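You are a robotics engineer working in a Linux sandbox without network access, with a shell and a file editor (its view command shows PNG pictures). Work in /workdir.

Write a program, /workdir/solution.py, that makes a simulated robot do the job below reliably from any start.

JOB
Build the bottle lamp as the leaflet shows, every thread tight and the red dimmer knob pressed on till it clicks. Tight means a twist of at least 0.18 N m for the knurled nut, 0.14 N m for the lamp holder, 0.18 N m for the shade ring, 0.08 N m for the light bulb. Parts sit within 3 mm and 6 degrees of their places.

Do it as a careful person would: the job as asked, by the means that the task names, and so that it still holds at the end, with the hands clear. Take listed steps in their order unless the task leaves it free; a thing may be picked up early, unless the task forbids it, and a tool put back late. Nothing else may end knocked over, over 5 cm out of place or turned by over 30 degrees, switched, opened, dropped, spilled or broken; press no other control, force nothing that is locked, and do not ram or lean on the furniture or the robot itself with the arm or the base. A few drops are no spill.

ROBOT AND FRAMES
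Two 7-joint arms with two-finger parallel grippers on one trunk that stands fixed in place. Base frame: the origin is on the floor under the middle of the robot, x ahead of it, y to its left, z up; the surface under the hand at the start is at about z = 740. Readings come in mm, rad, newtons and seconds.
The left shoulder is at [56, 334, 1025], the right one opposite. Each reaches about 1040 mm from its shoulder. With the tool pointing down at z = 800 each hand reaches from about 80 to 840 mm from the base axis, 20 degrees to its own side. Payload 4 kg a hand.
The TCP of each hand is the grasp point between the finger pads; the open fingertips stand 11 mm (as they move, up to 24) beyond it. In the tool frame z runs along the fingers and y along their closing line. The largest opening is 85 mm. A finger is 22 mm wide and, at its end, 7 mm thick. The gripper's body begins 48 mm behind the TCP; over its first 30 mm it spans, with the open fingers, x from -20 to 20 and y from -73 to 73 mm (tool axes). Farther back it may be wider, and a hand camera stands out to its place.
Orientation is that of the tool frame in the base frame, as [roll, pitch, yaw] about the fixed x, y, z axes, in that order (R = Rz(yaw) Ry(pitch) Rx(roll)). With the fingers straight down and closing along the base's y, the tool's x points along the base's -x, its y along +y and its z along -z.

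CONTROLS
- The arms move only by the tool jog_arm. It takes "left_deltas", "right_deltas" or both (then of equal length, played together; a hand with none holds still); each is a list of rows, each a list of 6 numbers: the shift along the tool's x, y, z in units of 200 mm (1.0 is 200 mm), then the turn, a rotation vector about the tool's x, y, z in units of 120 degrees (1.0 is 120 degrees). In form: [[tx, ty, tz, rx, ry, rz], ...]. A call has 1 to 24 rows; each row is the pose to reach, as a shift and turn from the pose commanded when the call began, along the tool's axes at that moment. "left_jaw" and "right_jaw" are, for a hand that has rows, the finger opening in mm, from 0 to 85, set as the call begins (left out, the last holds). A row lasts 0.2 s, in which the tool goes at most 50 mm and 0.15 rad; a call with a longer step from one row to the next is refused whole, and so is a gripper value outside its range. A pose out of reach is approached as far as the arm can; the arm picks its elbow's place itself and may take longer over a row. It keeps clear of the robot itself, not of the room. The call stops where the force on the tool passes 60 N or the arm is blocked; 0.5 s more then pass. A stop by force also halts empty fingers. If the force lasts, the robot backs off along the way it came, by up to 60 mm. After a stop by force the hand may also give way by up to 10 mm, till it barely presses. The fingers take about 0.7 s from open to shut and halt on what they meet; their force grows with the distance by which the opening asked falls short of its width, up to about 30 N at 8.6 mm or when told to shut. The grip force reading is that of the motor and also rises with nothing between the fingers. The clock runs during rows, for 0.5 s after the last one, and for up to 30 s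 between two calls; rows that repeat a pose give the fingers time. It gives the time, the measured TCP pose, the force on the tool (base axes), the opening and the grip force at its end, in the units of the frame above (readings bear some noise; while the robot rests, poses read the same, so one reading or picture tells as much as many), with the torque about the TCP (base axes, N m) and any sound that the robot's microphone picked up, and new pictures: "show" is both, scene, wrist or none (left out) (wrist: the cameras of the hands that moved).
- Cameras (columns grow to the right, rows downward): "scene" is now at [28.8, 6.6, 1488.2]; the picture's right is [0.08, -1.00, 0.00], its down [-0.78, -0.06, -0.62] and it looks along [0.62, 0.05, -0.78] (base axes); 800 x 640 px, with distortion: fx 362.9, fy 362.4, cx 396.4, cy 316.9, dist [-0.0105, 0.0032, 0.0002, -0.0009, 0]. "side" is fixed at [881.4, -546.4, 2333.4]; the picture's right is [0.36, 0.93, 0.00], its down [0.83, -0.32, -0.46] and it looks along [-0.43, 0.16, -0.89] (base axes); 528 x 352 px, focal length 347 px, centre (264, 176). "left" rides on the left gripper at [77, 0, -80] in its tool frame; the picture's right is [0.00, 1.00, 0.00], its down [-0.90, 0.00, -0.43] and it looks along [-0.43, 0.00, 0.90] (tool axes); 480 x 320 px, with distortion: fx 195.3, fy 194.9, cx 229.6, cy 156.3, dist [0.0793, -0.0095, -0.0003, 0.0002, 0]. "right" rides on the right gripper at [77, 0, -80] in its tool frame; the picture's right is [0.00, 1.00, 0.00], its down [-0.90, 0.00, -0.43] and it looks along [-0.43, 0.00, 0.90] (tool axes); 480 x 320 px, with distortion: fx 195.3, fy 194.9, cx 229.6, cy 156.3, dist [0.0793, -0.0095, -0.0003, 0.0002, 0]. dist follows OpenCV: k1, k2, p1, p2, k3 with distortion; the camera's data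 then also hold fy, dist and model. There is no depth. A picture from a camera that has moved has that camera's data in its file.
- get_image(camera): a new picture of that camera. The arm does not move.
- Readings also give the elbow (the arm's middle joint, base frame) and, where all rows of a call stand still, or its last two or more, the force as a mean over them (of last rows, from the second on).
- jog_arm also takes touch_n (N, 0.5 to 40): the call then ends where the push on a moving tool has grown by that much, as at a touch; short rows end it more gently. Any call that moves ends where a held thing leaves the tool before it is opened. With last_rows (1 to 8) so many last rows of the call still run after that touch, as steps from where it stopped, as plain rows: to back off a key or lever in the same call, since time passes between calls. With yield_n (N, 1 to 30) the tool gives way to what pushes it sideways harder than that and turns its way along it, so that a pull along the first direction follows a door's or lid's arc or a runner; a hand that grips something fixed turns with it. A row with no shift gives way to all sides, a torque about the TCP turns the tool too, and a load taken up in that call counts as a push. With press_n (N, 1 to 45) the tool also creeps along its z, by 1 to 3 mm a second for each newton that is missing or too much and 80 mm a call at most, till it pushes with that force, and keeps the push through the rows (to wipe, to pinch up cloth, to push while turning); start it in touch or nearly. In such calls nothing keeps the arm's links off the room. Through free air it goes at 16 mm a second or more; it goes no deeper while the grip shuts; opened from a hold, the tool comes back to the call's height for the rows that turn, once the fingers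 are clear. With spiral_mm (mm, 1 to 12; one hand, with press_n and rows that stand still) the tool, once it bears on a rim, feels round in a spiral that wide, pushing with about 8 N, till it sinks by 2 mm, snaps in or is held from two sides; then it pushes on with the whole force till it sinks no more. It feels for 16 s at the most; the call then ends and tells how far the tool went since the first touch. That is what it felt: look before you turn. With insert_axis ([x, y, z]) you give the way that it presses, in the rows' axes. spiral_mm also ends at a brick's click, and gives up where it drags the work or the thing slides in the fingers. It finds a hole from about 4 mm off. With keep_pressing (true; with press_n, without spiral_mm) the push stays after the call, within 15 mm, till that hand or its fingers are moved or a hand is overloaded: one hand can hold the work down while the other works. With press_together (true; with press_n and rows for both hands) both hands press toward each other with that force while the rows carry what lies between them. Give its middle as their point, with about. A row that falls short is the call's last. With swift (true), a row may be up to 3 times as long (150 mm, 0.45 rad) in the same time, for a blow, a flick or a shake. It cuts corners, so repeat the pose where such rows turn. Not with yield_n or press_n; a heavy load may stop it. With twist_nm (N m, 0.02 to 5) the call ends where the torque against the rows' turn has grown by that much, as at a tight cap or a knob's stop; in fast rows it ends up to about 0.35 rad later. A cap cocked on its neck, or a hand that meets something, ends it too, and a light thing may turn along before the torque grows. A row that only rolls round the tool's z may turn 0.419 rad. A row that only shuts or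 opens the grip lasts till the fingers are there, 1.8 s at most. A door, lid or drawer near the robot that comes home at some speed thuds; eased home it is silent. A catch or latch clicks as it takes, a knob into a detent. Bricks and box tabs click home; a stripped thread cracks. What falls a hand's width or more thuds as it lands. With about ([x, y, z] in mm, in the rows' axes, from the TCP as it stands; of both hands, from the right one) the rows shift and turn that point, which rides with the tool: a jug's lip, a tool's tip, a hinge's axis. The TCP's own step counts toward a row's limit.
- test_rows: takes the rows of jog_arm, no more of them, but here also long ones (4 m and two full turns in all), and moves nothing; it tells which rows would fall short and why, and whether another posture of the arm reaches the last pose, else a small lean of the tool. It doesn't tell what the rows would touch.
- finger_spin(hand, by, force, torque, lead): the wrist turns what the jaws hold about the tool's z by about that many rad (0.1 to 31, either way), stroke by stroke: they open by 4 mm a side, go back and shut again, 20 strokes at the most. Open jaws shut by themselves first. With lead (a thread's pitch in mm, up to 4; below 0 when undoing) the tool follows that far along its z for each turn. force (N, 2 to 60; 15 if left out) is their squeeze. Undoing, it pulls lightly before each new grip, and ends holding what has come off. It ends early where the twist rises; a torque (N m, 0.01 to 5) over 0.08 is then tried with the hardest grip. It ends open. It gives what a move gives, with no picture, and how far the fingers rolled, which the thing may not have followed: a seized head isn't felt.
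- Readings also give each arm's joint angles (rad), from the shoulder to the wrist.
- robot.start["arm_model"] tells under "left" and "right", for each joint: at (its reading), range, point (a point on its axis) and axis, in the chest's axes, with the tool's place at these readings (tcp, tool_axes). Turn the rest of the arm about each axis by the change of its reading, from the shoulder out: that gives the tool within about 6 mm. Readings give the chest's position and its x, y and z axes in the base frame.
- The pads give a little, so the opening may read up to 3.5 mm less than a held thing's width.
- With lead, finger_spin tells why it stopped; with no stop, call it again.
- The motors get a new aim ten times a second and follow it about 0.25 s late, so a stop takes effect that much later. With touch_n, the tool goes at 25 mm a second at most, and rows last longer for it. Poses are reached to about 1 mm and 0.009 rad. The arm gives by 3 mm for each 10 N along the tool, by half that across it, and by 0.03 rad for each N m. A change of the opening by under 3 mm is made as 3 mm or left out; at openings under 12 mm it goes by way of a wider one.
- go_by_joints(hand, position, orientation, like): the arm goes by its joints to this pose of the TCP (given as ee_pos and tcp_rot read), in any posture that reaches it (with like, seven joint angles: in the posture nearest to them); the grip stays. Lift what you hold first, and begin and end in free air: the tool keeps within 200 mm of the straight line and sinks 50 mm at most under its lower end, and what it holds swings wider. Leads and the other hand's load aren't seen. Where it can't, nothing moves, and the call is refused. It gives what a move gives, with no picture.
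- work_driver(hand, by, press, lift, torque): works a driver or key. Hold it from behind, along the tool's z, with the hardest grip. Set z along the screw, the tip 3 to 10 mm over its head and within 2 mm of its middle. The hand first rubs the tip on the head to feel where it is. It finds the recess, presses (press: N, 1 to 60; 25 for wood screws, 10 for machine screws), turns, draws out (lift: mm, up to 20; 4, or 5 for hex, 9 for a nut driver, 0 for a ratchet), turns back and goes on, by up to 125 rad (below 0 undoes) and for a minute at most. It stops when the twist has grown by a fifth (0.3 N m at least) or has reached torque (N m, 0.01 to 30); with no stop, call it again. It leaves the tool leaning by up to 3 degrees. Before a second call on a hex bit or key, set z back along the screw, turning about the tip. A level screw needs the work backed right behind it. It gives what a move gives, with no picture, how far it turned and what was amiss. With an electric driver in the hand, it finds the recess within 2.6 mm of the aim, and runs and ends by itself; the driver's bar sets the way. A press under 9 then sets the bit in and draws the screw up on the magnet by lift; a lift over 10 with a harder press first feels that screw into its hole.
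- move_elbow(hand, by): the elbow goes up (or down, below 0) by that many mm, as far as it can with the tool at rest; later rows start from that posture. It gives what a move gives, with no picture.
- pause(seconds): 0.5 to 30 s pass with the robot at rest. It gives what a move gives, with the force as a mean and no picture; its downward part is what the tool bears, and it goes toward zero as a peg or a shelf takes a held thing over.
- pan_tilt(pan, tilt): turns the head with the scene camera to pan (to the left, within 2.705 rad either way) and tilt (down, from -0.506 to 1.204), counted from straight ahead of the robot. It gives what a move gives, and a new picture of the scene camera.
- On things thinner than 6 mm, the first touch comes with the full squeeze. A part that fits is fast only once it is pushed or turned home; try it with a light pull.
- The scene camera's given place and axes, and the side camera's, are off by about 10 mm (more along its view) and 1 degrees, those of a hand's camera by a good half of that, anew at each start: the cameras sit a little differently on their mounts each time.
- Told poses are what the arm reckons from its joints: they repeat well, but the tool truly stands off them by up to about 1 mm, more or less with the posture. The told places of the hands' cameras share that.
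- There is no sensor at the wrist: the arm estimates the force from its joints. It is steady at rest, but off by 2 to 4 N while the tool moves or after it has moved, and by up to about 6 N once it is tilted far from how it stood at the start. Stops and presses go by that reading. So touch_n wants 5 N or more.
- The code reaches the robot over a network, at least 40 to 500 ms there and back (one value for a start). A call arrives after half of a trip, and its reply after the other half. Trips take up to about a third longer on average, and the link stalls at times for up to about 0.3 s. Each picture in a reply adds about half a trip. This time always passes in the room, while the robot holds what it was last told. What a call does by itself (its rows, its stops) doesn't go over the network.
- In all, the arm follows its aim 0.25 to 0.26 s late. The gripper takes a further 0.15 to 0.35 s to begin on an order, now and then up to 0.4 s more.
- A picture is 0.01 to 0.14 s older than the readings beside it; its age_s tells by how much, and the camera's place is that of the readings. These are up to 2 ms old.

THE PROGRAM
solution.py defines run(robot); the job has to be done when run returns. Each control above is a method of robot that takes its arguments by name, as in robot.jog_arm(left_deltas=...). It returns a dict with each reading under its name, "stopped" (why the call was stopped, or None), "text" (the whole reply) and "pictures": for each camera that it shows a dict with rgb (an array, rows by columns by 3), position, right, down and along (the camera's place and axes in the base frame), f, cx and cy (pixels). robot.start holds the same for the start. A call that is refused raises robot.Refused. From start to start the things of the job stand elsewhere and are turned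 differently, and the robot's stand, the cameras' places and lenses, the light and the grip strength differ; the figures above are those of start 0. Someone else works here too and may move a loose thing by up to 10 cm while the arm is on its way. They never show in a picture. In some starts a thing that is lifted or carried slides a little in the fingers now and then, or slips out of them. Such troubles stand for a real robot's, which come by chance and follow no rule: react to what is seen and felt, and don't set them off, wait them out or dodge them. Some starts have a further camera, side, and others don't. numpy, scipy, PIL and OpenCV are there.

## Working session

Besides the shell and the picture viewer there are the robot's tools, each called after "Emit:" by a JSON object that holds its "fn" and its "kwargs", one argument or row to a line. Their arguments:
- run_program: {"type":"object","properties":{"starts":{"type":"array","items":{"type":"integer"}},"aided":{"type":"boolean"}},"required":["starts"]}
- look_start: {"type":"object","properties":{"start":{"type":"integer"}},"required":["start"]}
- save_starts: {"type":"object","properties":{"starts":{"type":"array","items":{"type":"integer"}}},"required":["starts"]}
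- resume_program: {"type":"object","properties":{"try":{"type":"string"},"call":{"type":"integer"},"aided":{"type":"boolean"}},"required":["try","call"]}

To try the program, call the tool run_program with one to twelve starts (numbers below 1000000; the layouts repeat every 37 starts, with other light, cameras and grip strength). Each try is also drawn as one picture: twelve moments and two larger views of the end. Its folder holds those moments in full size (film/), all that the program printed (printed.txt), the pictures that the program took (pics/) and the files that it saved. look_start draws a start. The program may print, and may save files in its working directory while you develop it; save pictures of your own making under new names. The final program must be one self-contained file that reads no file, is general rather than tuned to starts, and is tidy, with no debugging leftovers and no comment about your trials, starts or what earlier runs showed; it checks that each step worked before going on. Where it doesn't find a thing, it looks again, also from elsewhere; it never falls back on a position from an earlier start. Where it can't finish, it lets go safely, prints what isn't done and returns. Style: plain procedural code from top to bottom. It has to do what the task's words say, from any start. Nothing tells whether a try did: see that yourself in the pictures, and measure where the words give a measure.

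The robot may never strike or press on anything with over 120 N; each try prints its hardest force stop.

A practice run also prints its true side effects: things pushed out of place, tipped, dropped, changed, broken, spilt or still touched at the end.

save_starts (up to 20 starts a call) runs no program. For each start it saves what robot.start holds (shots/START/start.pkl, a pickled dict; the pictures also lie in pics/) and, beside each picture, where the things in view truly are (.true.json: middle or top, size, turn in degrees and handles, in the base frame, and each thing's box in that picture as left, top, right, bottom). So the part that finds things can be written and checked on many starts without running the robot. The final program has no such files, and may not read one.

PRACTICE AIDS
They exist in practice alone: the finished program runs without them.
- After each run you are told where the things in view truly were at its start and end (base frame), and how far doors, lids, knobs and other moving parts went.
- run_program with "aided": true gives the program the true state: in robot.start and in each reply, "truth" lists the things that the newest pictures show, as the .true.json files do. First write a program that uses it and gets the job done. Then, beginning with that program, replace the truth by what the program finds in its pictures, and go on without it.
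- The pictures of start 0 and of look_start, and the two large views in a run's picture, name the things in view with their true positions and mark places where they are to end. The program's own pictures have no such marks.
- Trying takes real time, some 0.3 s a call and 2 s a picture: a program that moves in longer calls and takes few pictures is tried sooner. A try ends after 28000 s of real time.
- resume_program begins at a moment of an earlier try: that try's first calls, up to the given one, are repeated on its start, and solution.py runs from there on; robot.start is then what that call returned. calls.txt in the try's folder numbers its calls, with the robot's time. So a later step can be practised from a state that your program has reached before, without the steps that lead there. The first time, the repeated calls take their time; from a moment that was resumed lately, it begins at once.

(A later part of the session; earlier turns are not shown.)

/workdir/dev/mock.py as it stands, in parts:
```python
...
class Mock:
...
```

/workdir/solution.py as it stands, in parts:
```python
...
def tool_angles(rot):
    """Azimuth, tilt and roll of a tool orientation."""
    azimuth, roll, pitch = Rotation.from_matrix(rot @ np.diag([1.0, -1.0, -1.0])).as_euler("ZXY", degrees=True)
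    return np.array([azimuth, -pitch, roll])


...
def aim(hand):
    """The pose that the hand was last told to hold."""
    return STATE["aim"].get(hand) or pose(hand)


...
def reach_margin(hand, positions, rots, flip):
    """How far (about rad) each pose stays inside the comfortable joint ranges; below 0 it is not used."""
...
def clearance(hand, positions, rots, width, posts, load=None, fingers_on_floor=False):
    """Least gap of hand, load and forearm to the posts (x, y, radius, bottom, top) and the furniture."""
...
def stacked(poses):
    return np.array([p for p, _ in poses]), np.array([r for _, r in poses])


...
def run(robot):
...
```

```bash
cd /workdir && ls && ls src dev tmp runs && cat src/a_base.py && cat src/b_motion.py
```

```text
dev
pics
runs
shots
solution.py
src
start0
tmp
dev:
aid.py
arm0.py
cam.py
exp1.py
kin.py
lib0.py
lib1.py
mock.py
mont.py
ortho.py
test_kin.py
truth.py

runs:
003_start0
004_start30
005_start0
006_start0
007_start0
008_start0
009_start1
010_start1
011_start1

src:
a_base.py
b_motion.py

tmp:
a.png
b.png
t.py
"""Builds the bottle lamp of the leaflet with two arms and their hand cameras.

Lengths are in mm and angles in degrees unless a name says otherwise.
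"""
import cv2
import numpy as np
from scipy.optimize import least_squares
from scipy.spatial.transform import Rotation

UP = np.array([0.0, 0.0, 1.0])
HANDS = ("left", "right")
TABLE_Z = 740.0
BOARD_Z = 749.0

STATE = {}


class StepFailed(Exception):
    """A step did not work out; the caller may try it again."""


# ---------------------------------------------------------------- geometry

def unit(v):
    v = np.asarray(v, float)
    return v / np.maximum(np.linalg.norm(v, axis=-1, keepdims=True), 1e-12)


def wrap(angle):
    return (np.asarray(angle) + 180.0) % 360.0 - 180.0


def heading(v):
    return float(np.degrees(np.arctan2(v[1], v[0])))


def level(angle):
    return np.array([np.cos(np.radians(angle)), np.sin(np.radians(angle)), 0.0])


def angle_between(a, b):
    return float(np.degrees(np.arccos(np.clip(unit(a) @ unit(b), -1, 1))))


def tool_rot(azimuth, tilt=0.0, roll=0.0):
    """Tool pointing down with its camera toward azimuth; tilt swings the fingers that way."""
    angles = np.stack(np.broadcast_arrays(azimuth, roll, -np.asarray(tilt, float)), -1)
    return Rotation.from_euler("ZXY", angles, degrees=True).as_matrix() @ np.diag([1.0, -1.0, -1.0])


def tool_angles(rot):
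    """Azimuth, tilt and roll of a tool orientation."""
    azimuth, roll, pitch = Rotation.from_matrix(rot @ np.diag([1.0, -1.0, -1.0])).as_euler("ZXY", degrees=True)
    return np.array([azimuth, -pitch, roll])


def frame_along(axis):
    """The least rotation that takes the upward direction to axis."""
    cross = np.cross(UP, axis)
    if np.linalg.norm(cross) < 1e-9:
        return np.eye(3) if axis[2] > 0 else np.diag([1.0, -1.0, -1.0])
    return Rotation.from_rotvec(unit(cross) * np.arctan2(np.linalg.norm(cross), axis[2])).as_matrix()


# ---------------------------------------------------------------- the robot's calls

def call(control, **arguments):
    reply = getattr(STATE["robot"], control)(**arguments)
    if "left_ee_pos" in reply:
        STATE["reply"] = reply
    return reply


def pose(hand):
    reply = STATE["reply"]
    return (np.array(reply[hand + "_ee_pos"], float),
            Rotation.from_euler("xyz", reply[hand + "_tcp_rot"]).as_matrix())


def opening(hand):
    return float(STATE["reply"][hand + "_grip_width"])


def force(hand):
    return np.array(STATE["reply"][hand + "_contact_force"], float)


def jog(hand, poses, jaw=None, **options):
    """Plays up to 24 poses, each a position and an orientation, in one call."""
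    origin, axes = STATE["aim"].get(hand) or pose(hand)
    rows = [np.r_[axes.T @ (p - origin) / 200.0,
                  Rotation.from_matrix(axes.T @ r).as_rotvec() / np.radians(120)].tolist() for p, r in poses]
    options[hand + "_deltas"] = rows
    if jaw is not None:
        options[hand + "_jaw"] = float(np.clip(jaw, 0, 85))
    reply = call("jog_arm", **options)
    position, rot = pose(hand)
    arrived = (np.linalg.norm(position - poses[-1][0]) < 2.5 and not reply["stopped"] and "press_n" not in options
               and Rotation.from_matrix(rot.T @ poses[-1][1]).magnitude() < 0.025)
    STATE["aim"][hand] = poses[-1] if arrived else None
    return arrived


def aim(hand):
    """The pose that the hand was last told to hold."""
    return STATE["aim"].get(hand) or pose(hand)


def line(start, end, step=45.0, turn=7.5):
    """Evenly spaced poses after start up to end."""
    rotvec = Rotation.from_matrix(start[1].T @ end[1]).as_rotvec()
    count = max(1, int(np.ceil(max(np.linalg.norm(end[0] - start[0]) / step, np.degrees(np.linalg.norm(rotvec)) / turn))))
    return [(start[0] + (end[0] - start[0]) * s, start[1] @ Rotation.from_rotvec(rotvec * s).as_matrix())
            for s in np.arange(1, count + 1) / count]


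def play(hand, poses, jaw=None, **options):
    """Plays any number of poses; tells whether the hand got to the last one."""
    for first in range(0, len(poses), 24):
        if not jog(hand, poses[first:first + 24], jaw, **options):
            gap = np.linalg.norm(pose(hand)[0] - poses[first:first + 24][-1][0])
            if STATE["reply"]["stopped"] or gap > 8 or first + 24 >= len(poses):
                return False
        jaw = None
    return True


def move(hand, position, rot=None, jaw=None, step=45.0, **options):
    start = aim(hand)
    end = (np.asarray(position, float), start[1] if rot is None else rot)
    return play(hand, line(start, end, step), jaw, **options)


def shift(hand, by, **options):
    return move(hand, aim(hand)[0] + np.asarray(by, float), **options)


def set_jaw(hand, width):
    jog(hand, [aim(hand)], width)
    return opening(hand)


# ---------------------------------------------------------------- reach

def arm_model(start, hand):
    model = start["arm_model"][hand]
    chest, axes = np.array(start["chest position"]), np.array(start["chest axes"]).T
    points = np.array(model["point"]) @ axes.T + chest
    tcp = axes @ np.array(model["tcp"]) + chest
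    return {"at": np.array(model["at"]), "range": np.array(model["range"]), "points": points, "tcp": tcp,
            "axes": unit(np.array(model["axis"]) @ axes.T),
            "rot": Rotation.from_matrix(axes @ np.array(model["tool_axes"]).T).as_matrix(),
            "shoulder": np.array([points[0, 0], points[0, 1], points[1, 2]]),
            "upper": np.linalg.norm(points[3] - points[1]), "fore": np.linalg.norm(points[5] - points[3]),
            "wrist": np.linalg.norm(tcp - points[5])}


def forward(hand, joints):
    """Tool positions and orientations for rows of joint angles (rad)."""
    arm = STATE["arms"][hand]
    rots, offsets = np.tile(np.eye(3), (len(joints), 1, 1)), np.zeros((len(joints), 3))
    for point, axis, angles in zip(arm["points"], arm["axes"], (joints - arm["at"]).T):
        turns = Rotation.from_rotvec(axis * angles[:, None]).as_matrix()
        offsets = offsets + (rots @ (point - turns @ point)[..., None])[..., 0]
        rots = rots @ turns
    return rots @ arm["tcp"] + offsets, rots @ arm["rot"]


def elbow_up(hand, positions, rots, flip=1):
    """Elbows, wrists and joint angles (rad) with the elbow at its highest; flip is the sign of joint 6."""
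    arm = STATE["arms"][hand]
    wrists = positions - arm["wrist"] * rots[:, :, 2]
    out = wrists - arm["shoulder"]
    span, flat = np.linalg.norm(out, axis=1), np.hypot(out[:, 0], out[:, 1])
    upper, fore = arm["upper"], arm["fore"]
    bend = np.arccos(np.clip((span ** 2 - upper ** 2 - fore ** 2) / (2 * upper * fore), -1, 1))
    lean = np.arctan2(flat, out[:, 2]) - np.arctan2(fore * np.sin(bend), upper + fore * np.cos(bend))
    swing = np.arctan2(out[:, 1], out[:, 0])
    ahead = np.stack([np.cos(swing), np.sin(swing), 0 * swing], 1)
    elbows = arm["shoulder"] + upper * (ahead * np.sin(lean)[:, None] + UP * np.cos(lean)[:, None])
    forearm = Rotation.from_euler("ZY", np.stack([swing, lean + bend], 1)).as_matrix()
    local = forearm.transpose(0, 2, 1) @ rots @ np.diag([-1.0, -1.0, 1.0])
    pitch = flip * np.arccos(np.clip(local[:, 2, 2], -1, 1))
    twist = np.arctan2(flip * local[:, 1, 2], flip * local[:, 0, 2])
    spin = np.arctan2(flip * local[:, 2, 1], -flip * local[:, 2, 0])
    mirror = 1.0 if hand == "left" else -1.0
    return elbows, wrists, np.stack([-mirror * swing, lean, 0 * lean, bend, mirror * twist, pitch, mirror * spin], 1)


def reach_margin(hand, positions, rots, flip):
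    """How far (about rad) each pose stays inside the comfortable joint ranges; below 0 it is not used."""
    _, wrists, joints = elbow_up(hand, positions, rots, flip)
    arm = STATE["arms"][hand]
    span = np.linalg.norm(wrists - arm["shoulder"], axis=1)
    inward = wrists[:, 1] * (-1.0 if hand == "left" else 1.0)
    return np.min([(arm["upper"] + arm["fore"] - 12 - span) / 80, 2.42 - joints[:, 3], 1.95 - np.abs(joints[:, 5]),
                   np.abs(joints[:, 5]) - 0.15, 2.75 - np.abs(joints[:, 6]), 2.5 - np.abs(joints[:, 4]),
                   2.0 - np.abs(joints[:, 0]), joints[:, 1] + 0.7,
                   (np.hypot(wrists[:, 0], wrists[:, 1]) - 230) / 100, (230 - inward) / 100], axis=0)


def stroke_margin(hand, positions, rots, offsets):
    """For each pose, the reach margin in which the hand also gets to all these offsets from it."""
    return np.max([np.min([reach_margin(hand, positions + offset, rots, flip) for offset in offsets], axis=0)
                   for flip in (1, -1)], axis=0)


def joints_now(hand):
    return np.array(STATE["reply"][hand + "_joint angles"], float)


def go_by_joints(hand, position, rot, flip=1):
    STATE["aim"][hand] = None
    try:
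        call("go_by_joints", hand=hand, position=position.tolist(),
             orientation=Rotation.from_matrix(rot).as_euler("xyz").tolist(),
             like=elbow_up(hand, position[None], rot[None], flip)[2][0].tolist())
    except STATE["robot"].Refused:
        return False
    return np.linalg.norm(pose(hand)[0] - position) < 5


# ---------------------------------------------------------------- clearance

def fingertip(width):
    """How far the fingertips stand beyond the TCP at this opening."""
    return 24.0 - 57.15 + np.sqrt(57.15 ** 2 - (width / 2 - 5.5) ** 2)


def hand_spheres(width):
    """Spheres (x, y, z, radius in the tool frame) that stand for the hand; the first 24 are its fingers."""
    half, tip = width / 2, fingertip(width)
    fingers = [(x, side * (half + out), tip - back, radius) for side in (-1, 1)
               for out, back, radius, xs in ((3.7, 3.5, 3.7, (-7.3, 0, 7.3)), (7, 12, 7, (-4.5, 0, 4.5)),
                                             (7, 22, 7.5, (-4.5, 0, 4.5)), (9, 33, 9, (-5, 0, 5))) for x in xs]
    links = [(x, side * y, z, radius) for side in (-1, 1) for x in (-6, 6)
             for y, z, radius in ((half + 14, tip - 47, 13), (half / 2 + 34, tip - 62, 14),
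                                  (half / 4 + 48, -60, 15), (half / 2 + 15, -55, 14))]
    body = [(0, y, -68, 20) for y in (-30, 0, 30)] + [(0, 0, -122, 42)] + [(0, 0, z, 47) for z in (-165, -210, -260, -309)]
    box = [(-47, y, z, 12) for y in (-13, 13) for z in (-91, -112)] + [(-54, y, -85, 4) for y in (-18, 0, 18)]
    camera = [(80, y, -100, 21) for y in (-6, 6)] + [(52, 0, -115, 10)] + [(62, y, -156, 22) for y in (-28, 0, 28)]
    return np.array(fingers + links + body + box + camera, float)


def floor_height(points):
    """Height of the board or the table under these points."""
    board = STATE["board"]
    local = np.abs((np.asarray(points)[..., :2] - board["centre"]) @ board["axes"])
    return np.where((local <= board["half"]).all(-1), BOARD_Z, TABLE_Z)


def clearance(hand, positions, rots, width, posts, load=None, fingers_on_floor=False):
    """Least gap of hand, load and forearm to the posts (x, y, radius, bottom, top) and the furniture."""
    spheres = hand_spheres(width)
    if load is not None:
        spheres = np.vstack([spheres, load])
    centres = positions[:, None] + spheres[:, :3] @ rots.transpose(0, 2, 1)
    elbows, wrists, _ = elbow_up(hand, positions, rots)
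    forearm = wrists[:, None] + (elbows - wrists)[:, None] * np.array([0.2, 0.4, 0.6, 0.8, 1.0])[:, None]
    centres = np.concatenate([centres, forearm], 1).astype(np.float32)
    radii = np.r_[spheres[:, 3], [62.0] * 5].astype(np.float32)
    board = STATE["board"]
    local = (centres[..., :2] - board["centre"]) @ board["axes"]
    height = centres[..., 2]
    floor = height - floor_height(centres)
    if fingers_on_floor:
        floor[:, :24] += 30
    cloths = np.maximum(np.maximum(board["half"][1] + 50 - np.abs(local[..., 1]), -20 - local[..., 0]), height - 800)
    leaflet = np.maximum(0.866 * (STATE["leaflet"] - local[..., 0]) + 0.5 * (height - TABLE_Z), height - 1012)
    leaflet = np.maximum(leaflet, -230 - local[..., 1])
    gap = np.minimum(np.minimum(floor, cloths), leaflet)
    for x, y, radius, bottom, top in posts:
        across = np.hypot(centres[..., 0] - x, centres[..., 1] - y) - radius
        along = np.maximum(height - top, bottom - height)
        gap = np.minimum(gap, np.hypot(np.maximum(across, 0), np.maximum(along, 0)) + np.minimum(np.maximum(across, along), 0))
    return (gap - radii).min(1)


# ---------------------------------------------------------------- travel

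def stacked(poses):
    return np.array([p for p, _ in poses]), np.array([r for _, r in poses])


def joint_line(hand, start, end, flips):
    """Closely spaced poses of the tool as the joints go evenly from one pose to the other."""
    joints = [elbow_up(hand, p[None], r[None], flip)[2][0] for (p, r), flip in zip((start, end), flips)]
    share = np.linspace(0, 1, 8 + int(25 * np.abs(joints[1] - joints[0]).max()))[:, None]
    positions, rots = forward(hand, joints[0] + share * (joints[1] - joints[0]))
    positions += (start[0] - positions[0]) * (1 - share) + (end[0] - positions[-1]) * share
    return list(zip(positions[1:-1], rots[1:-1])) + [end]


def thin_out(start, poses):
    """Poses along the same path, as far apart as rows may be."""
    positions, rots = stacked([start] + poses)
    turns = Rotation.from_matrix(rots[:-1].transpose(0, 2, 1) @ rots[1:]).as_rotvec()
    steps = np.maximum(np.linalg.norm(np.diff(positions, axis=0), axis=1) / 46, np.linalg.norm(turns, axis=1) / 0.138)
    way = np.r_[0, np.cumsum(steps + 1e-9)]
    rows = []
    for mark in np.linspace(0, way[-1], int(np.ceil(way[-1])) + 1)[1:-1]:
        k = np.searchsorted(way, mark) - 1
        share = (mark - way[k]) / (way[k + 1] - way[k])
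        rows.append((positions[k] + share * (positions[k + 1] - positions[k]),
                     rots[k] @ Rotation.from_rotvec(share * turns[k]).as_matrix()))
    return rows + [poses[-1]]


def plan_path(hand, goal, flips, width, posts, load):
    """A short path in three legs (up, across, down) that is in reach and keeps clear of things."""
    start = aim(hand)
    shoulder = STATE["arms"][hand]["shoulder"]
    ends = clearance(hand, *stacked([start, goal]), width, posts, load)

    def slack(poses):
        positions, rots = stacked(poses)
        wanted = np.minimum(22.0, np.minimum(ends[0] - 2 + 0.15 * np.linalg.norm(positions - start[0], axis=1),
                                             ends[1] - 2 + 0.15 * np.linalg.norm(positions - goal[0], axis=1)))
        return (clearance(hand, positions, rots, width, posts, load) - wanted).min()

    def legs(end, flip):
        inward = unit((shoulder - end[0]) * [1, 1, 0])
        back = unit(-end[1][:, 2] * [1, 1, 0])
        lowest = min(0.0, reach_margin(hand, *stacked([end]), flip)[0]) - 0.05
        found = [(0.0, [end])]
        for rise in (50, 110, 180, 260, 340, 420):
            for aside in (0 * UP, 70 * back, 100 * inward, 200 * inward, -100 * inward):
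                knee, top = (end[0] + min(rise, 50) * UP, end[1]), (end[0] + rise * UP + aside, end[1])
                poses = [end] + line(end, knee, 12.0) + line(knee, top, 12.0)
                if top[0][2] < 1260 and reach_margin(hand, *stacked(poses), flip).min() > lowest and slack(poses) > -3:
                    found.append((rise + np.linalg.norm(aside), poses))
        return found

    ups, downs = legs(start, flips[0]), legs(goal, flips[1])
    routes = sorted(((a + b + np.linalg.norm(up[-1][0] - down[-1][0]), up, down) for a, up in ups for b, down in downs),
                    key=lambda route: route[0])
    best, best_slack = None, -12.0
    for _, up, down in routes[:40] + routes[40::max(1, len(routes) // 120)]:
        across = joint_line(hand, up[-1], down[-1], flips)
        spare = slack(across[::2] + across[-1:])
        if spare > best_slack:
            best, best_slack = (up, across, down[::-1]), spare
        if spare >= 0:
            break
    return best


def raise_elbow(hand):
    lack = elbow_up(hand, *stacked([pose(hand)]))[0][0, 2] - STATE["reply"][hand + "_elbow"][2]
    if lack > 25:
        STATE["aim"][hand] = None
        call("move_elbow", hand=hand, by=float(lack + 20))


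def travel(hand, position, rot, jaw=None, onward=(), skip=()):
    """Takes the hand to a pose along a clear path, in a posture that can go on by the onward offsets."""
    goal = (np.asarray(position, float), rot)
    make_way(hand)
    STATE["parked"][hand] = False
    positions = goal[0] + np.array([0 * UP, *onward])
    margins = {flip: reach_margin(hand, positions, np.array([rot] * len(positions)), flip).min() for flip in (1, -1)}
    for attempt in range(3):
        flip = 1 if joints_now(hand)[5] >= 0 else -1
        flips = (flip, flip if margins[flip] > min(0.1, margins[-flip]) else -flip)
        route = plan_path(hand, goal, flips, max(opening(hand), jaw or 0), obstacles(skip), load_spheres(hand))
        if route is None:
            raise StepFailed("no clear way for the %s hand" % hand)
        up, across, down = route
        if flips[0] != flips[1] or attempt:
            if len(up) > 1 or jaw is not None:
                play(hand, thin_out(up[0], up), jaw)
            if not go_by_joints(hand, *across[-1], flips[1]):
                play(hand, thin_out(aim(hand), across))
            arrived = play(hand, thin_out(aim(hand), down))
        else:
            arrived = play(hand, thin_out(up[0], up + across + down), jaw)
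        if STATE["reply"]["stopped"]:
            raise StepFailed("the %s hand was stopped on its way" % hand)
        if arrived or np.linalg.norm(pose(hand)[0] - goal[0]) < 4:
            raise_elbow(hand)
            return
    raise StepFailed("the %s hand does not get to its pose" % hand)


def rest_pose(hand):
    side = 1.0 if hand == "left" else -1.0
    return np.array([370.0, side * 500.0, 1030.0]), tool_rot(0.0)


def park(hand):
    if not STATE["parked"][hand]:
        other = HANDS[1 - HANDS.index(hand)]
        was, STATE["parked"][other] = STATE["parked"][other], True
        travel(hand, *rest_pose(hand))
        STATE["parked"].update({hand: True, other: was})


def make_way(hand):
    park(HANDS[1 - HANDS.index(hand)])
```

```bash
cd /workdir && cat dev/aid.py dev/exp1.py dev/mock.py tmp/t.py dev/truth.py dev/cam.py; head -c 600 dev/arm0.py
```

```text
np.set_printoptions(precision=2,suppress=True,linewidth=170)
TR={}
_call=call
def call(control,**a):
    r=_call(control,**a)
    for t in r.get('truth') or []:TR[t['name']]=t
    return r
def T(n):return np.array(TR[n]['centre'],float)
def rep(h,tag=''):
    r=STATE['reply']
    print(tag,'| t',r['time'],h[0],r[h+'_ee_pos'],tool_angles(pose(h)[1]).round(1),'F',r[h+'_contact_force'],'M',r[h+'_moment'],'w',r[h+'_grip_width'],r[h+'_grip_force'])
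    std=('time','left_','right_','chest','head')
    for l in r['text'].split('\n'):
        if not l.startswith(std) and 'joints allow' not in l and 'stops so far' not in l:print('     >>',l[:300])
def tr(*names):
    call('get_image',camera='side')
    for n in names:print('   T',n,TR[n]['centre'],TR[n]['yaw'],TR[n]['tilt'],TR[n]['foot_top_z'])
def obstacles(skip=()):
    L=[]
    for n,t in TR.items():
        if n in skip or n in('lamp project board','lamp leaflet') or 'size' not in t or 'towel' in n or 'cloth' in n or n==STATE.get('held'):continue
        c=t['centre']
        if n=='lamp foot':L+=[(c[0],c[1],72,740,778),(c[0],c[1],5,740,978)]
        else:L.append((c[0],c[1],max(t['size'][:2])/2+(25 if n=='shade carrier' else 0),t['foot_top_z'][0],t['foot_top_z'][1]))
    return L
def load_spheres(h):return STATE['load'].get(h)
def setup(robot):
    STATE.update(robot=robot,reply=robot.start,aim={},parked={'left':False,'right':False},load={})
    for t in robot.start.get('truth') or []:TR[t['name']]=t
    import pickle,os
    STATE['arms']={h:arm_model(ARM0 if 'arm_model' not in robot.start else robot.start,h) for h in HANDS}
def setboard(c):
    STATE['board']={'centre':np.array(c[:2],float),'axes':np.eye(2),'half':np.array([170,430.])};STATE['leaflet']=200
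def home():
    for h in HANDS:
        go_by_joints(h,*rest_pose(h));STATE['parked'][h]=True
def grasp_pose(h,c,z0,width,tilt,skip,azs=range(-180,180,10),above=8):
    "part axis through c, floor z0"
    best=None
    tip=fingertip(width);t=np.radians(abs(tilt))
    low=(tip-3.5)*np.cos(t)+7.3*np.sin(t)+3.7
    for az in azs:
        R=tool_rot(az,tilt);zc=max(z0+1.5+low,c[2]+above*np.cos(t))
        d=(zc-c[2])/np.cos(t) if abs(tilt)<1 else min(tip-7,(zc-c[2])/np.cos(t))
        p=np.array([c[0],c[1],zc])-R[:,2]*[1,1,0]*d
        rm=stroke_margin(h,p[None],R[None],[0*UP,20*UP,45*UP])[0]
        cl=clearance(h,p[None],R[None],width+14,obstacles(skip),fingers_on_floor=True)[0]
        out=heading(p-STATE['arms'][h]['shoulder'])
        s=min(cl,15)+min(rm,0.3)*30-abs(wrap(az-out))*0.02-(100 if rm<0 else 0)
        if best is None or s>best[0]:best=(s,p,R,cl,rm)
    return best[1],best[2]
def pick(h,n,width,tilt,c=None,z0=BOARD_Z,**k):
    c0=T(n);c=c0 if c is None else c
    p,R=grasp_pose(h,c,z0,width,tilt,(n,),**k)
    travel(h,p+[0,0,45],R,jaw=width+16,onward=[-45*UP])
    move(h,p,R,step=15);set_jaw(h,0);rep(h,'grip '+n)
    P,RR=pose(h);STATE['held']=n
    off=RR.T@(c0-P);STATE['load'][h]=np.array([[*off,max(TR[n]['size'])/2]])
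    shift(h,[0,0,40]);return off,RR.T@UP
def over(h,off,tilt,target,az=None):
    az=heading(target-STATE['arms'][h]['shoulder']) if az is None else az
    R=tool_rot(az,tilt);return target-R@off,R
def release(h,extra=12):
    set_jaw(h,opening(h)+extra);STATE['load'][h]=None;STATE['held']=None
def over(h,off,tilt,target,az=None,drop=0,posts=None,w=50):
    if az is None:
        best=None;out=heading(target-STATE['arms'][h]['shoulder'])
        for a in range(-180,180,10):
            R=tool_rot(a,tilt);p=target-R@off;P=np.array([p,p-[0,0,drop],p-[0,0,drop]-R[:,2]*60]);RR=np.array([R]*3)
            rm=stroke_margin(h,p[None],R[None],[0*UP,-drop/2*UP,-drop*UP,-drop*UP-R[:,2]*60])[0];cl=clearance(h,P,RR,w,obstacles(('lamp foot',)) if posts is None else posts).min()
            s=min(cl,15)+min(rm,0.3)*30-abs(wrap(a-out))*0.02-(100 if rm<0 else 0)
            if best is None or s>best[0]:best=(s,a)
        az=best[1]
    R=tool_rot(az,tilt);return target-R@off,R
def run(robot):
    setup(robot);setboard(T('lamp project board'));home()
    h='left';f=T('lamp foot')
    # weigh and move the foot
    p,R=over(h,np.array([0,0,10.]),55,np.array([f[0],f[1],930]))
    travel(h,p-R[:,2]*60,R,jaw=40);move(h,p,R);set_jaw(h,0);call('pause',seconds=0.6);rep(h,'rod held')
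    shift(h,[0,0,15],step=8);call('pause',seconds=0.6);rep(h,'lifted');tr('lamp foot')
    shift(h,[50,30,0],step=15);shift(h,[0,0,-20],step=5,touch_n=6);rep(h,'down');set_jaw(h,40);shift(h,-R[:,2]*60);tr('lamp foot')
    f=T('lamp foot');yaw=TR['lamp foot']['yaw']
    # knob
    h='right'
    off,ax=pick(h,'dimmer knob',21,25)
    s=f+52*level(yaw-90);s[2]=810
    print('off',off)
    best=None
    for az in range(-180,180,10):
        p,R=over(h,off,25,s-[0,0,25],az)
        sc=min(clearance(h,p[None],R[None],35,obstacles(),fingers_on_floor=False)[0]*0+clearance(h,p[None],R[None],35,[(f[0],f[1],5,740,978)])[0],20)+30*min(0.3,reach_margin(h,p[None],R[None],1)[0])
        if best is None or sc>best[0]:best=(sc,az)
    p,R=over(h,off,25,s,best[1]);travel(h,p,R);call('get_image',camera=h);rep(h,'over shaft')
    shift(h,[0,0,-30],step=5,touch_n=6);rep(h,'touch');tr('dimmer knob')
    ax=(R.T@-UP).tolist()
    jog(h,[aim(h)]*3,press_n=20,spiral_mm=4,insert_axis=ax);rep(h,'spiral');tr('dimmer knob')
    jog(h,[aim(h)]*8,press_n=35,insert_axis=ax);rep(h,'press');tr('dimmer knob')
    release(h);shift(h,[0,0,30]);call('get_image',camera=h);tr('dimmer knob','lamp foot')
    h='left'
    for n,w,tilt,zc in(('brass foot cup',60,56,None),('drilled bottle',26,30,858),('twine collar',37,30,None),('brass neck cap',33,30,None),('yellow wooden bead',32,30,None),('white spacer',22,30,None),('green wooden bead',27,30,None),('knurled nut',27,0,None)):
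        c=T(n);hh=TR[n]['size'][2]
        if zc:c[2]=zc
        off,ax=pick(h,n,w,tilt,c)
        f=T('lamp foot')
        p,R=over(h,off,tilt,np.array([f[0],f[1],978+hh/2+12]),drop=210 if tilt>50 else 100,posts=[]);travel(h,p,R,onward=[-(210 if tilt>50 else 100)*UP]);print(joints_now(h));call('get_image',camera=h)
        shift(h,[0,0,-22],step=5,touch_n=6);rep(h,n+' enter')
        if n=='knurled nut':break
        if STATE['reply']['stopped']:
            jog(h,[aim(h)]*3,press_n=8,spiral_mm=4,insert_axis=(R.T@-UP).tolist());rep(h,'spiral')
        shift(h,[0,0,-220],step=10,touch_n=7);rep(h,n+' down')
        release(h);shift(h,-R[:,2]*45);tr(n,'lamp foot')
    tr(n)
    call('finger_spin',hand=h,by=3.0,lead=1.0);rep(h,'spin');tr(n)
    call('finger_spin',hand=h,by=6.0,lead=1.0);rep(h,'spin');tr(n)
import pickle,copy,sys,numpy as np
sys.path.insert(0,'/workdir/dev')
from truth import truth
from scipy.spatial.transform import Rotation as Rot
class Mock:
    class Refused(Exception):pass
    def __init__(s,n):
        s.start=pickle.load(open(f'/workdir/shots/{n}/start.pkl','rb'));s.start['truth']=list(truth(n).values())
        s.r={k:v for k,v in s.start.items() if k not in('pictures','arm_model','truth')};s.r['text']='';s.r['pictures']={};s.n=0
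        for h in('left','right'):s.r[h+'_elbow']=[0,0,2000]
    def out(s):s.n+=1;return dict(s.r)
    def jog_arm(s,**k):
        for h in('left','right'):
            if h+'_deltas' in k:
                rows=np.array(k[h+'_deltas']);assert len(rows)<=24
                p=np.array(s.r[h+'_ee_pos']);R=Rot.from_euler('xyz',s.r[h+'_tcp_rot'])
                full=np.vstack([np.zeros(6),rows]);assert np.linalg.norm(np.diff(full[:,:3],axis=0),axis=1).max()*200<=(150 if k.get('swift') else 50)
                Q=Rot.from_rotvec(full[:,3:]*np.radians(120));assert (Q[:-1].inv()*Q[1:]).magnitude().max()<=0.45
                s.r[h+'_ee_pos']=list(p+R.apply(rows[-1,:3]*200));s.r[h+'_tcp_rot']=list((R*Q[-1]).as_euler('xyz'))
                if h+'_jaw' in k:s.r[h+'_grip_width']=k[h+'_jaw'] or 30
                s.r['time']+=0.5+0.2*len(rows)
        return s.out()
    def go_by_joints(s,hand,position,orientation,like=None):
        s.r[hand+'_joint angles']=like;s.r['time']+=5;s.r[hand+'_ee_pos']=position;s.r[hand+'_tcp_rot']=orientation;return s.out()
    def get_image(s,camera):return {'pictures':{}}
    def __getattr__(s,n):return lambda **k:s.out()
import sys,time;sys.path.insert(0,'/workdir/dev')
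from mock import Mock
exec(open('/workdir/solution.py').read())
t=time.time();m=Mock(1);run(m);print(time.time()-t,m.n)
import json,glob,numpy as np
def truth(s):
    d={}
    for f in sorted(glob.glob(f'/workdir/shots/{s}/pics/*.true.json')):
        for t in json.load(open(f))['things']: d[t['name']]=t
    return d
import numpy as np,cv2,pickle,json
def project(p,P):
    P=np.atleast_2d(np.asarray(P,float))-np.asarray(p['position'])
    z=P@np.asarray(p['along']);x=P@np.asarray(p['right'])/z;y=P@np.asarray(p['down'])/z
    k1,k2,p1,p2,k3=p.get('dist',[0]*5)
    r2=x*x+y*y;k=1+k1*r2+k2*r2*r2+k3*r2**3
    xd=x*k+2*p1*x*y+p2*(r2+2*x*x);yd=y*k+p1*(r2+2*y*y)+2*p2*x*y
    return np.stack([p['f']*xd+p['cx'],p.get('fy',p['f'])*yd+p['cy']],1)
def loadpic(base):
    p=json.load(open(base+'.json'))
    for k in('position','right','down','along','dist'):
        if k in p:p[k]=np.array(p[k],float)
    p['rgb']=cv2.imread(base+'.png')[:,:,::-1].copy()
    return p
ARM0={'arm_model': {'left': {'at': [-0.44052, 0.32079, -0.79604, 1.41005, 0.22742, 1.50447, 2.79741], 'range': [[-3.05433, 3.05433], [-2.19911, 2.19911], [-3.05433, 3.05433], [0.03491, 2.53073], [-3.05433, 3.05433], [-2.04204, 2.04204], [-3.05433, 3.05433]], 'point': [[60.0, 330.0, -128.4], [57.7, 334.9, 0.0], [115.0, 368.9, 199.6], [173.0, 391.3, 400.7], [366.7, 315.2, 388.4], [466.2, 279.3, 381.4], [466.1, 279.1, 214.0]], 'axis': [[0.0, 0.0, -1.0], [-0.4265, 0.9045, 0.0], [0.2852, 0.1345, 0.949], [0.315, 0.922, -0.2253], [0.9392, -0.337, -0.0659], [0.3377, 0.9412, -0.0003], [0.0002, -0.0004,
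```

```bash
cd /workdir && cat src/a_base.py src/b_motion.py dev/arm0.py dev/aid.py dev/exp1.py > solution.py && python tmp/t.py 2>&1 | tail -30; ls shots/1 shots/1/pics; cat dev/mont.py
```

```text
rod held | t 14.9 l [np.float64(462.0), np.float64(47.19152044288995), np.float64(935.7357643635105)] [-90.  55.   0.] F [0.0, 0.0, 0.0] M [0.0, 0.0, 0.0] w 30 0.0
     >> 
lifted | t 15.8 l [np.float64(462.0), np.float64(47.19152044288995), np.float64(950.7357643635105)] [-90.  55.   0.] F [0.0, 0.0, 0.0] M [0.0, 0.0, 0.0] w 30 0.0
     >> 
   T lamp foot [462.0, 39.0, 863.0] -179.0 0 [749.0, 978.0]
down | t 18.400000000000002 l [np.float64(512.0), np.float64(77.19152044288995), np.float64(930.7357643635105)] [-90.  55.   0.] F [0.0, 0.0, 0.0] M [0.0, 0.0, 0.0] w 30 0.0
     >> 
   T lamp foot [462.0, 39.0, 863.0] -179.0 0 [749.0, 978.0]
grip dimmer knob | t 28.8 r [np.float64(659.015845151482), np.float64(17.768505062760475), np.float64(775.6658121066926)] [10. 25.  0.] F [0.0, 0.0, 0.0] M [0.0, 0.0, 0.0] w 30 0.1
     >> 
off [-1.46  0.   19.91]
Traceback (most recent call last):
  File "/workdir/tmp/t.py", line 4, in <module>
    t=time.time();m=Mock(1);run(m);print(time.time()-t,m.n)
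                            ~~~^^^
  File "<string>", line 495, in run
  File "<string>", line 367, in travel
StepFailed: no clear way for the right hand
shots/1:
pics
start.pkl

shots/1/pics:
000_left.json
000_left.png
000_left.true.json
000_right.json
000_right.png
000_right.true.json
000_scene.json
000_scene.png
000_scene.true.json
000_side.json
000_side.png
000_side.true.json
import sys,cv2,numpy as np
def mont(ims,cols,out,scale=1.0,labels=None):
    ims=[cv2.resize(i,None,fx=scale,fy=scale,interpolation=cv2.INTER_CUBIC if scale>1 else cv2.INTER_AREA) for i in ims]
    h=max(i.shape[0] for i in ims);w=max(i.shape[1] for i in ims)
    rows=(len(ims)+cols-1)//cols
    M=np.zeros((rows*h,cols*w,3),np.uint8)
    for k,i in enumerate(ims):
        r,c=divmod(k,cols);M[r*h:r*h+i.shape[0],c*w:c*w+i.shape[1]]=i
        if labels: cv2.putText(M,str(labels[k]),(c*w+3,r*h+14),cv2.FONT_HERSHEY_SIMPLEX,0.5,(0,255,255),1,cv2.LINE_AA)
    cv2.imwrite(out,M)
if __name__=='__main__':
    out,cols,scale=sys.argv[1],int(sys.argv[2]),float(sys.argv[3])
    mont([cv2.imread(f) for f in sys.argv[4:]],cols,out,scale,[f[-22:] for f in sys.argv[4:]])
```

View /workdir/shots/1/pics/000_scene.png

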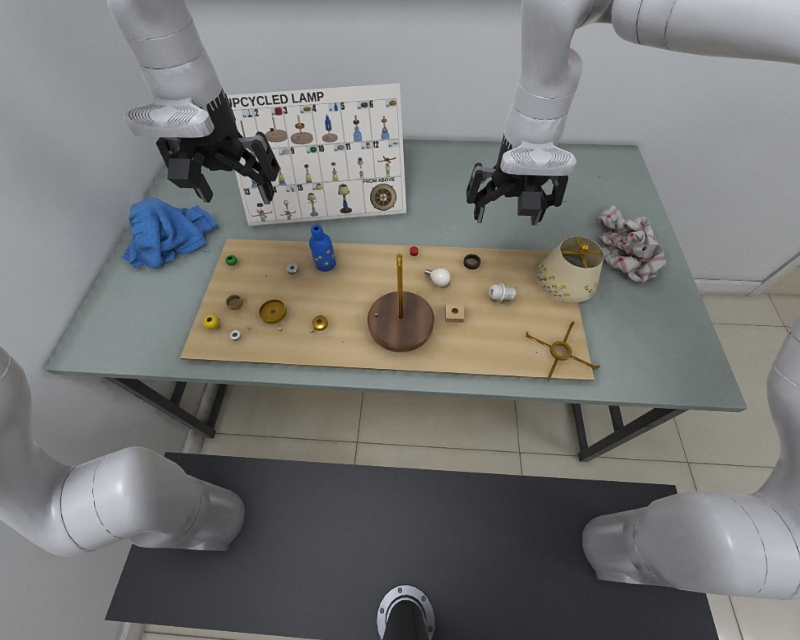

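```bash
cd /workdir && cat > tmp/t2.py <<'EOF'
import sys,time;sys.path.insert(0,'/workdir/dev')
from mock import Mock
exec(open('/workdir/solution.py').read())
_pp=plan_path
def plan_path(hand,goal,flips,width,posts,load):
    t=time.time();r=_pp(hand,goal,flips,width,posts,load)
    st=aim(hand)
    print('plan',hand,st[0],tool_angles(st[1]),goal[0],tool_angles(goal[1]),flips,'ends',clearance(hand,*stacked([st,goal]),width,posts,load),'rm',[reach_margin(hand,*stacked([st,goal]),f) for f in(1,-1)],r is not None,round(time.time()-t,2))
    return r
rep=lambda *a:None
t=time.time();m=Mock(1);run(m);print(time.time()-t,m.n)
EOF
python tmp/t2.py 2>&1 | tail -30
```

```text
plan left [ 370.  500. 1030.] [-0. -0.  0.] [462.    96.34 970.15] [-90.  55.   0.] (1, 1) ends [219.52  57.74] rm [array([0.65, 0.37]), array([-0.64,  0.47])] True 0.05
   T lamp foot [462.0, 39.0, 863.0] -179.0 0 [749.0, 978.0]
   T lamp foot [462.0, 39.0, 863.0] -179.0 0 [749.0, 978.0]
plan left [512.   126.34 965.15] [-90.  55.   0.] [ 370.  500. 1030.] [-0. -0.  0.] (1, 1) ends [ 64.11 207.67] rm [array([0.43, 0.65]), array([ 0.42, -0.64])] True 0.05
plan right [ 370. -500. 1030.] [-0. -0.  0.] [659.02  17.77 820.67] [10. 25.  0.] (1, 1) ends [219.52  53.15] rm [array([0.65, 0.39]), array([-0.64, -0.29])] True 0.06
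off [-1.46  0.   19.91]
plan right [659.02  17.77 815.67] [10. 25.  0.] [454.43  93.42 828.67] [-20.  25.   0.] (1, 1) ends [37.5  16.79] rm [array([0.38, 0.71]), array([-0.28, -0.06])] False 0.09
Traceback (most recent call last):
  File "/workdir/tmp/t2.py", line 11, in <module>
    t=time.time();m=Mock(1);run(m);print(time.time()-t,m.n)
                            ~~~^^^
  File "<string>", line 495, in run
  File "<string>", line 367, in travel
StepFailed: no clear way for the right hand
```

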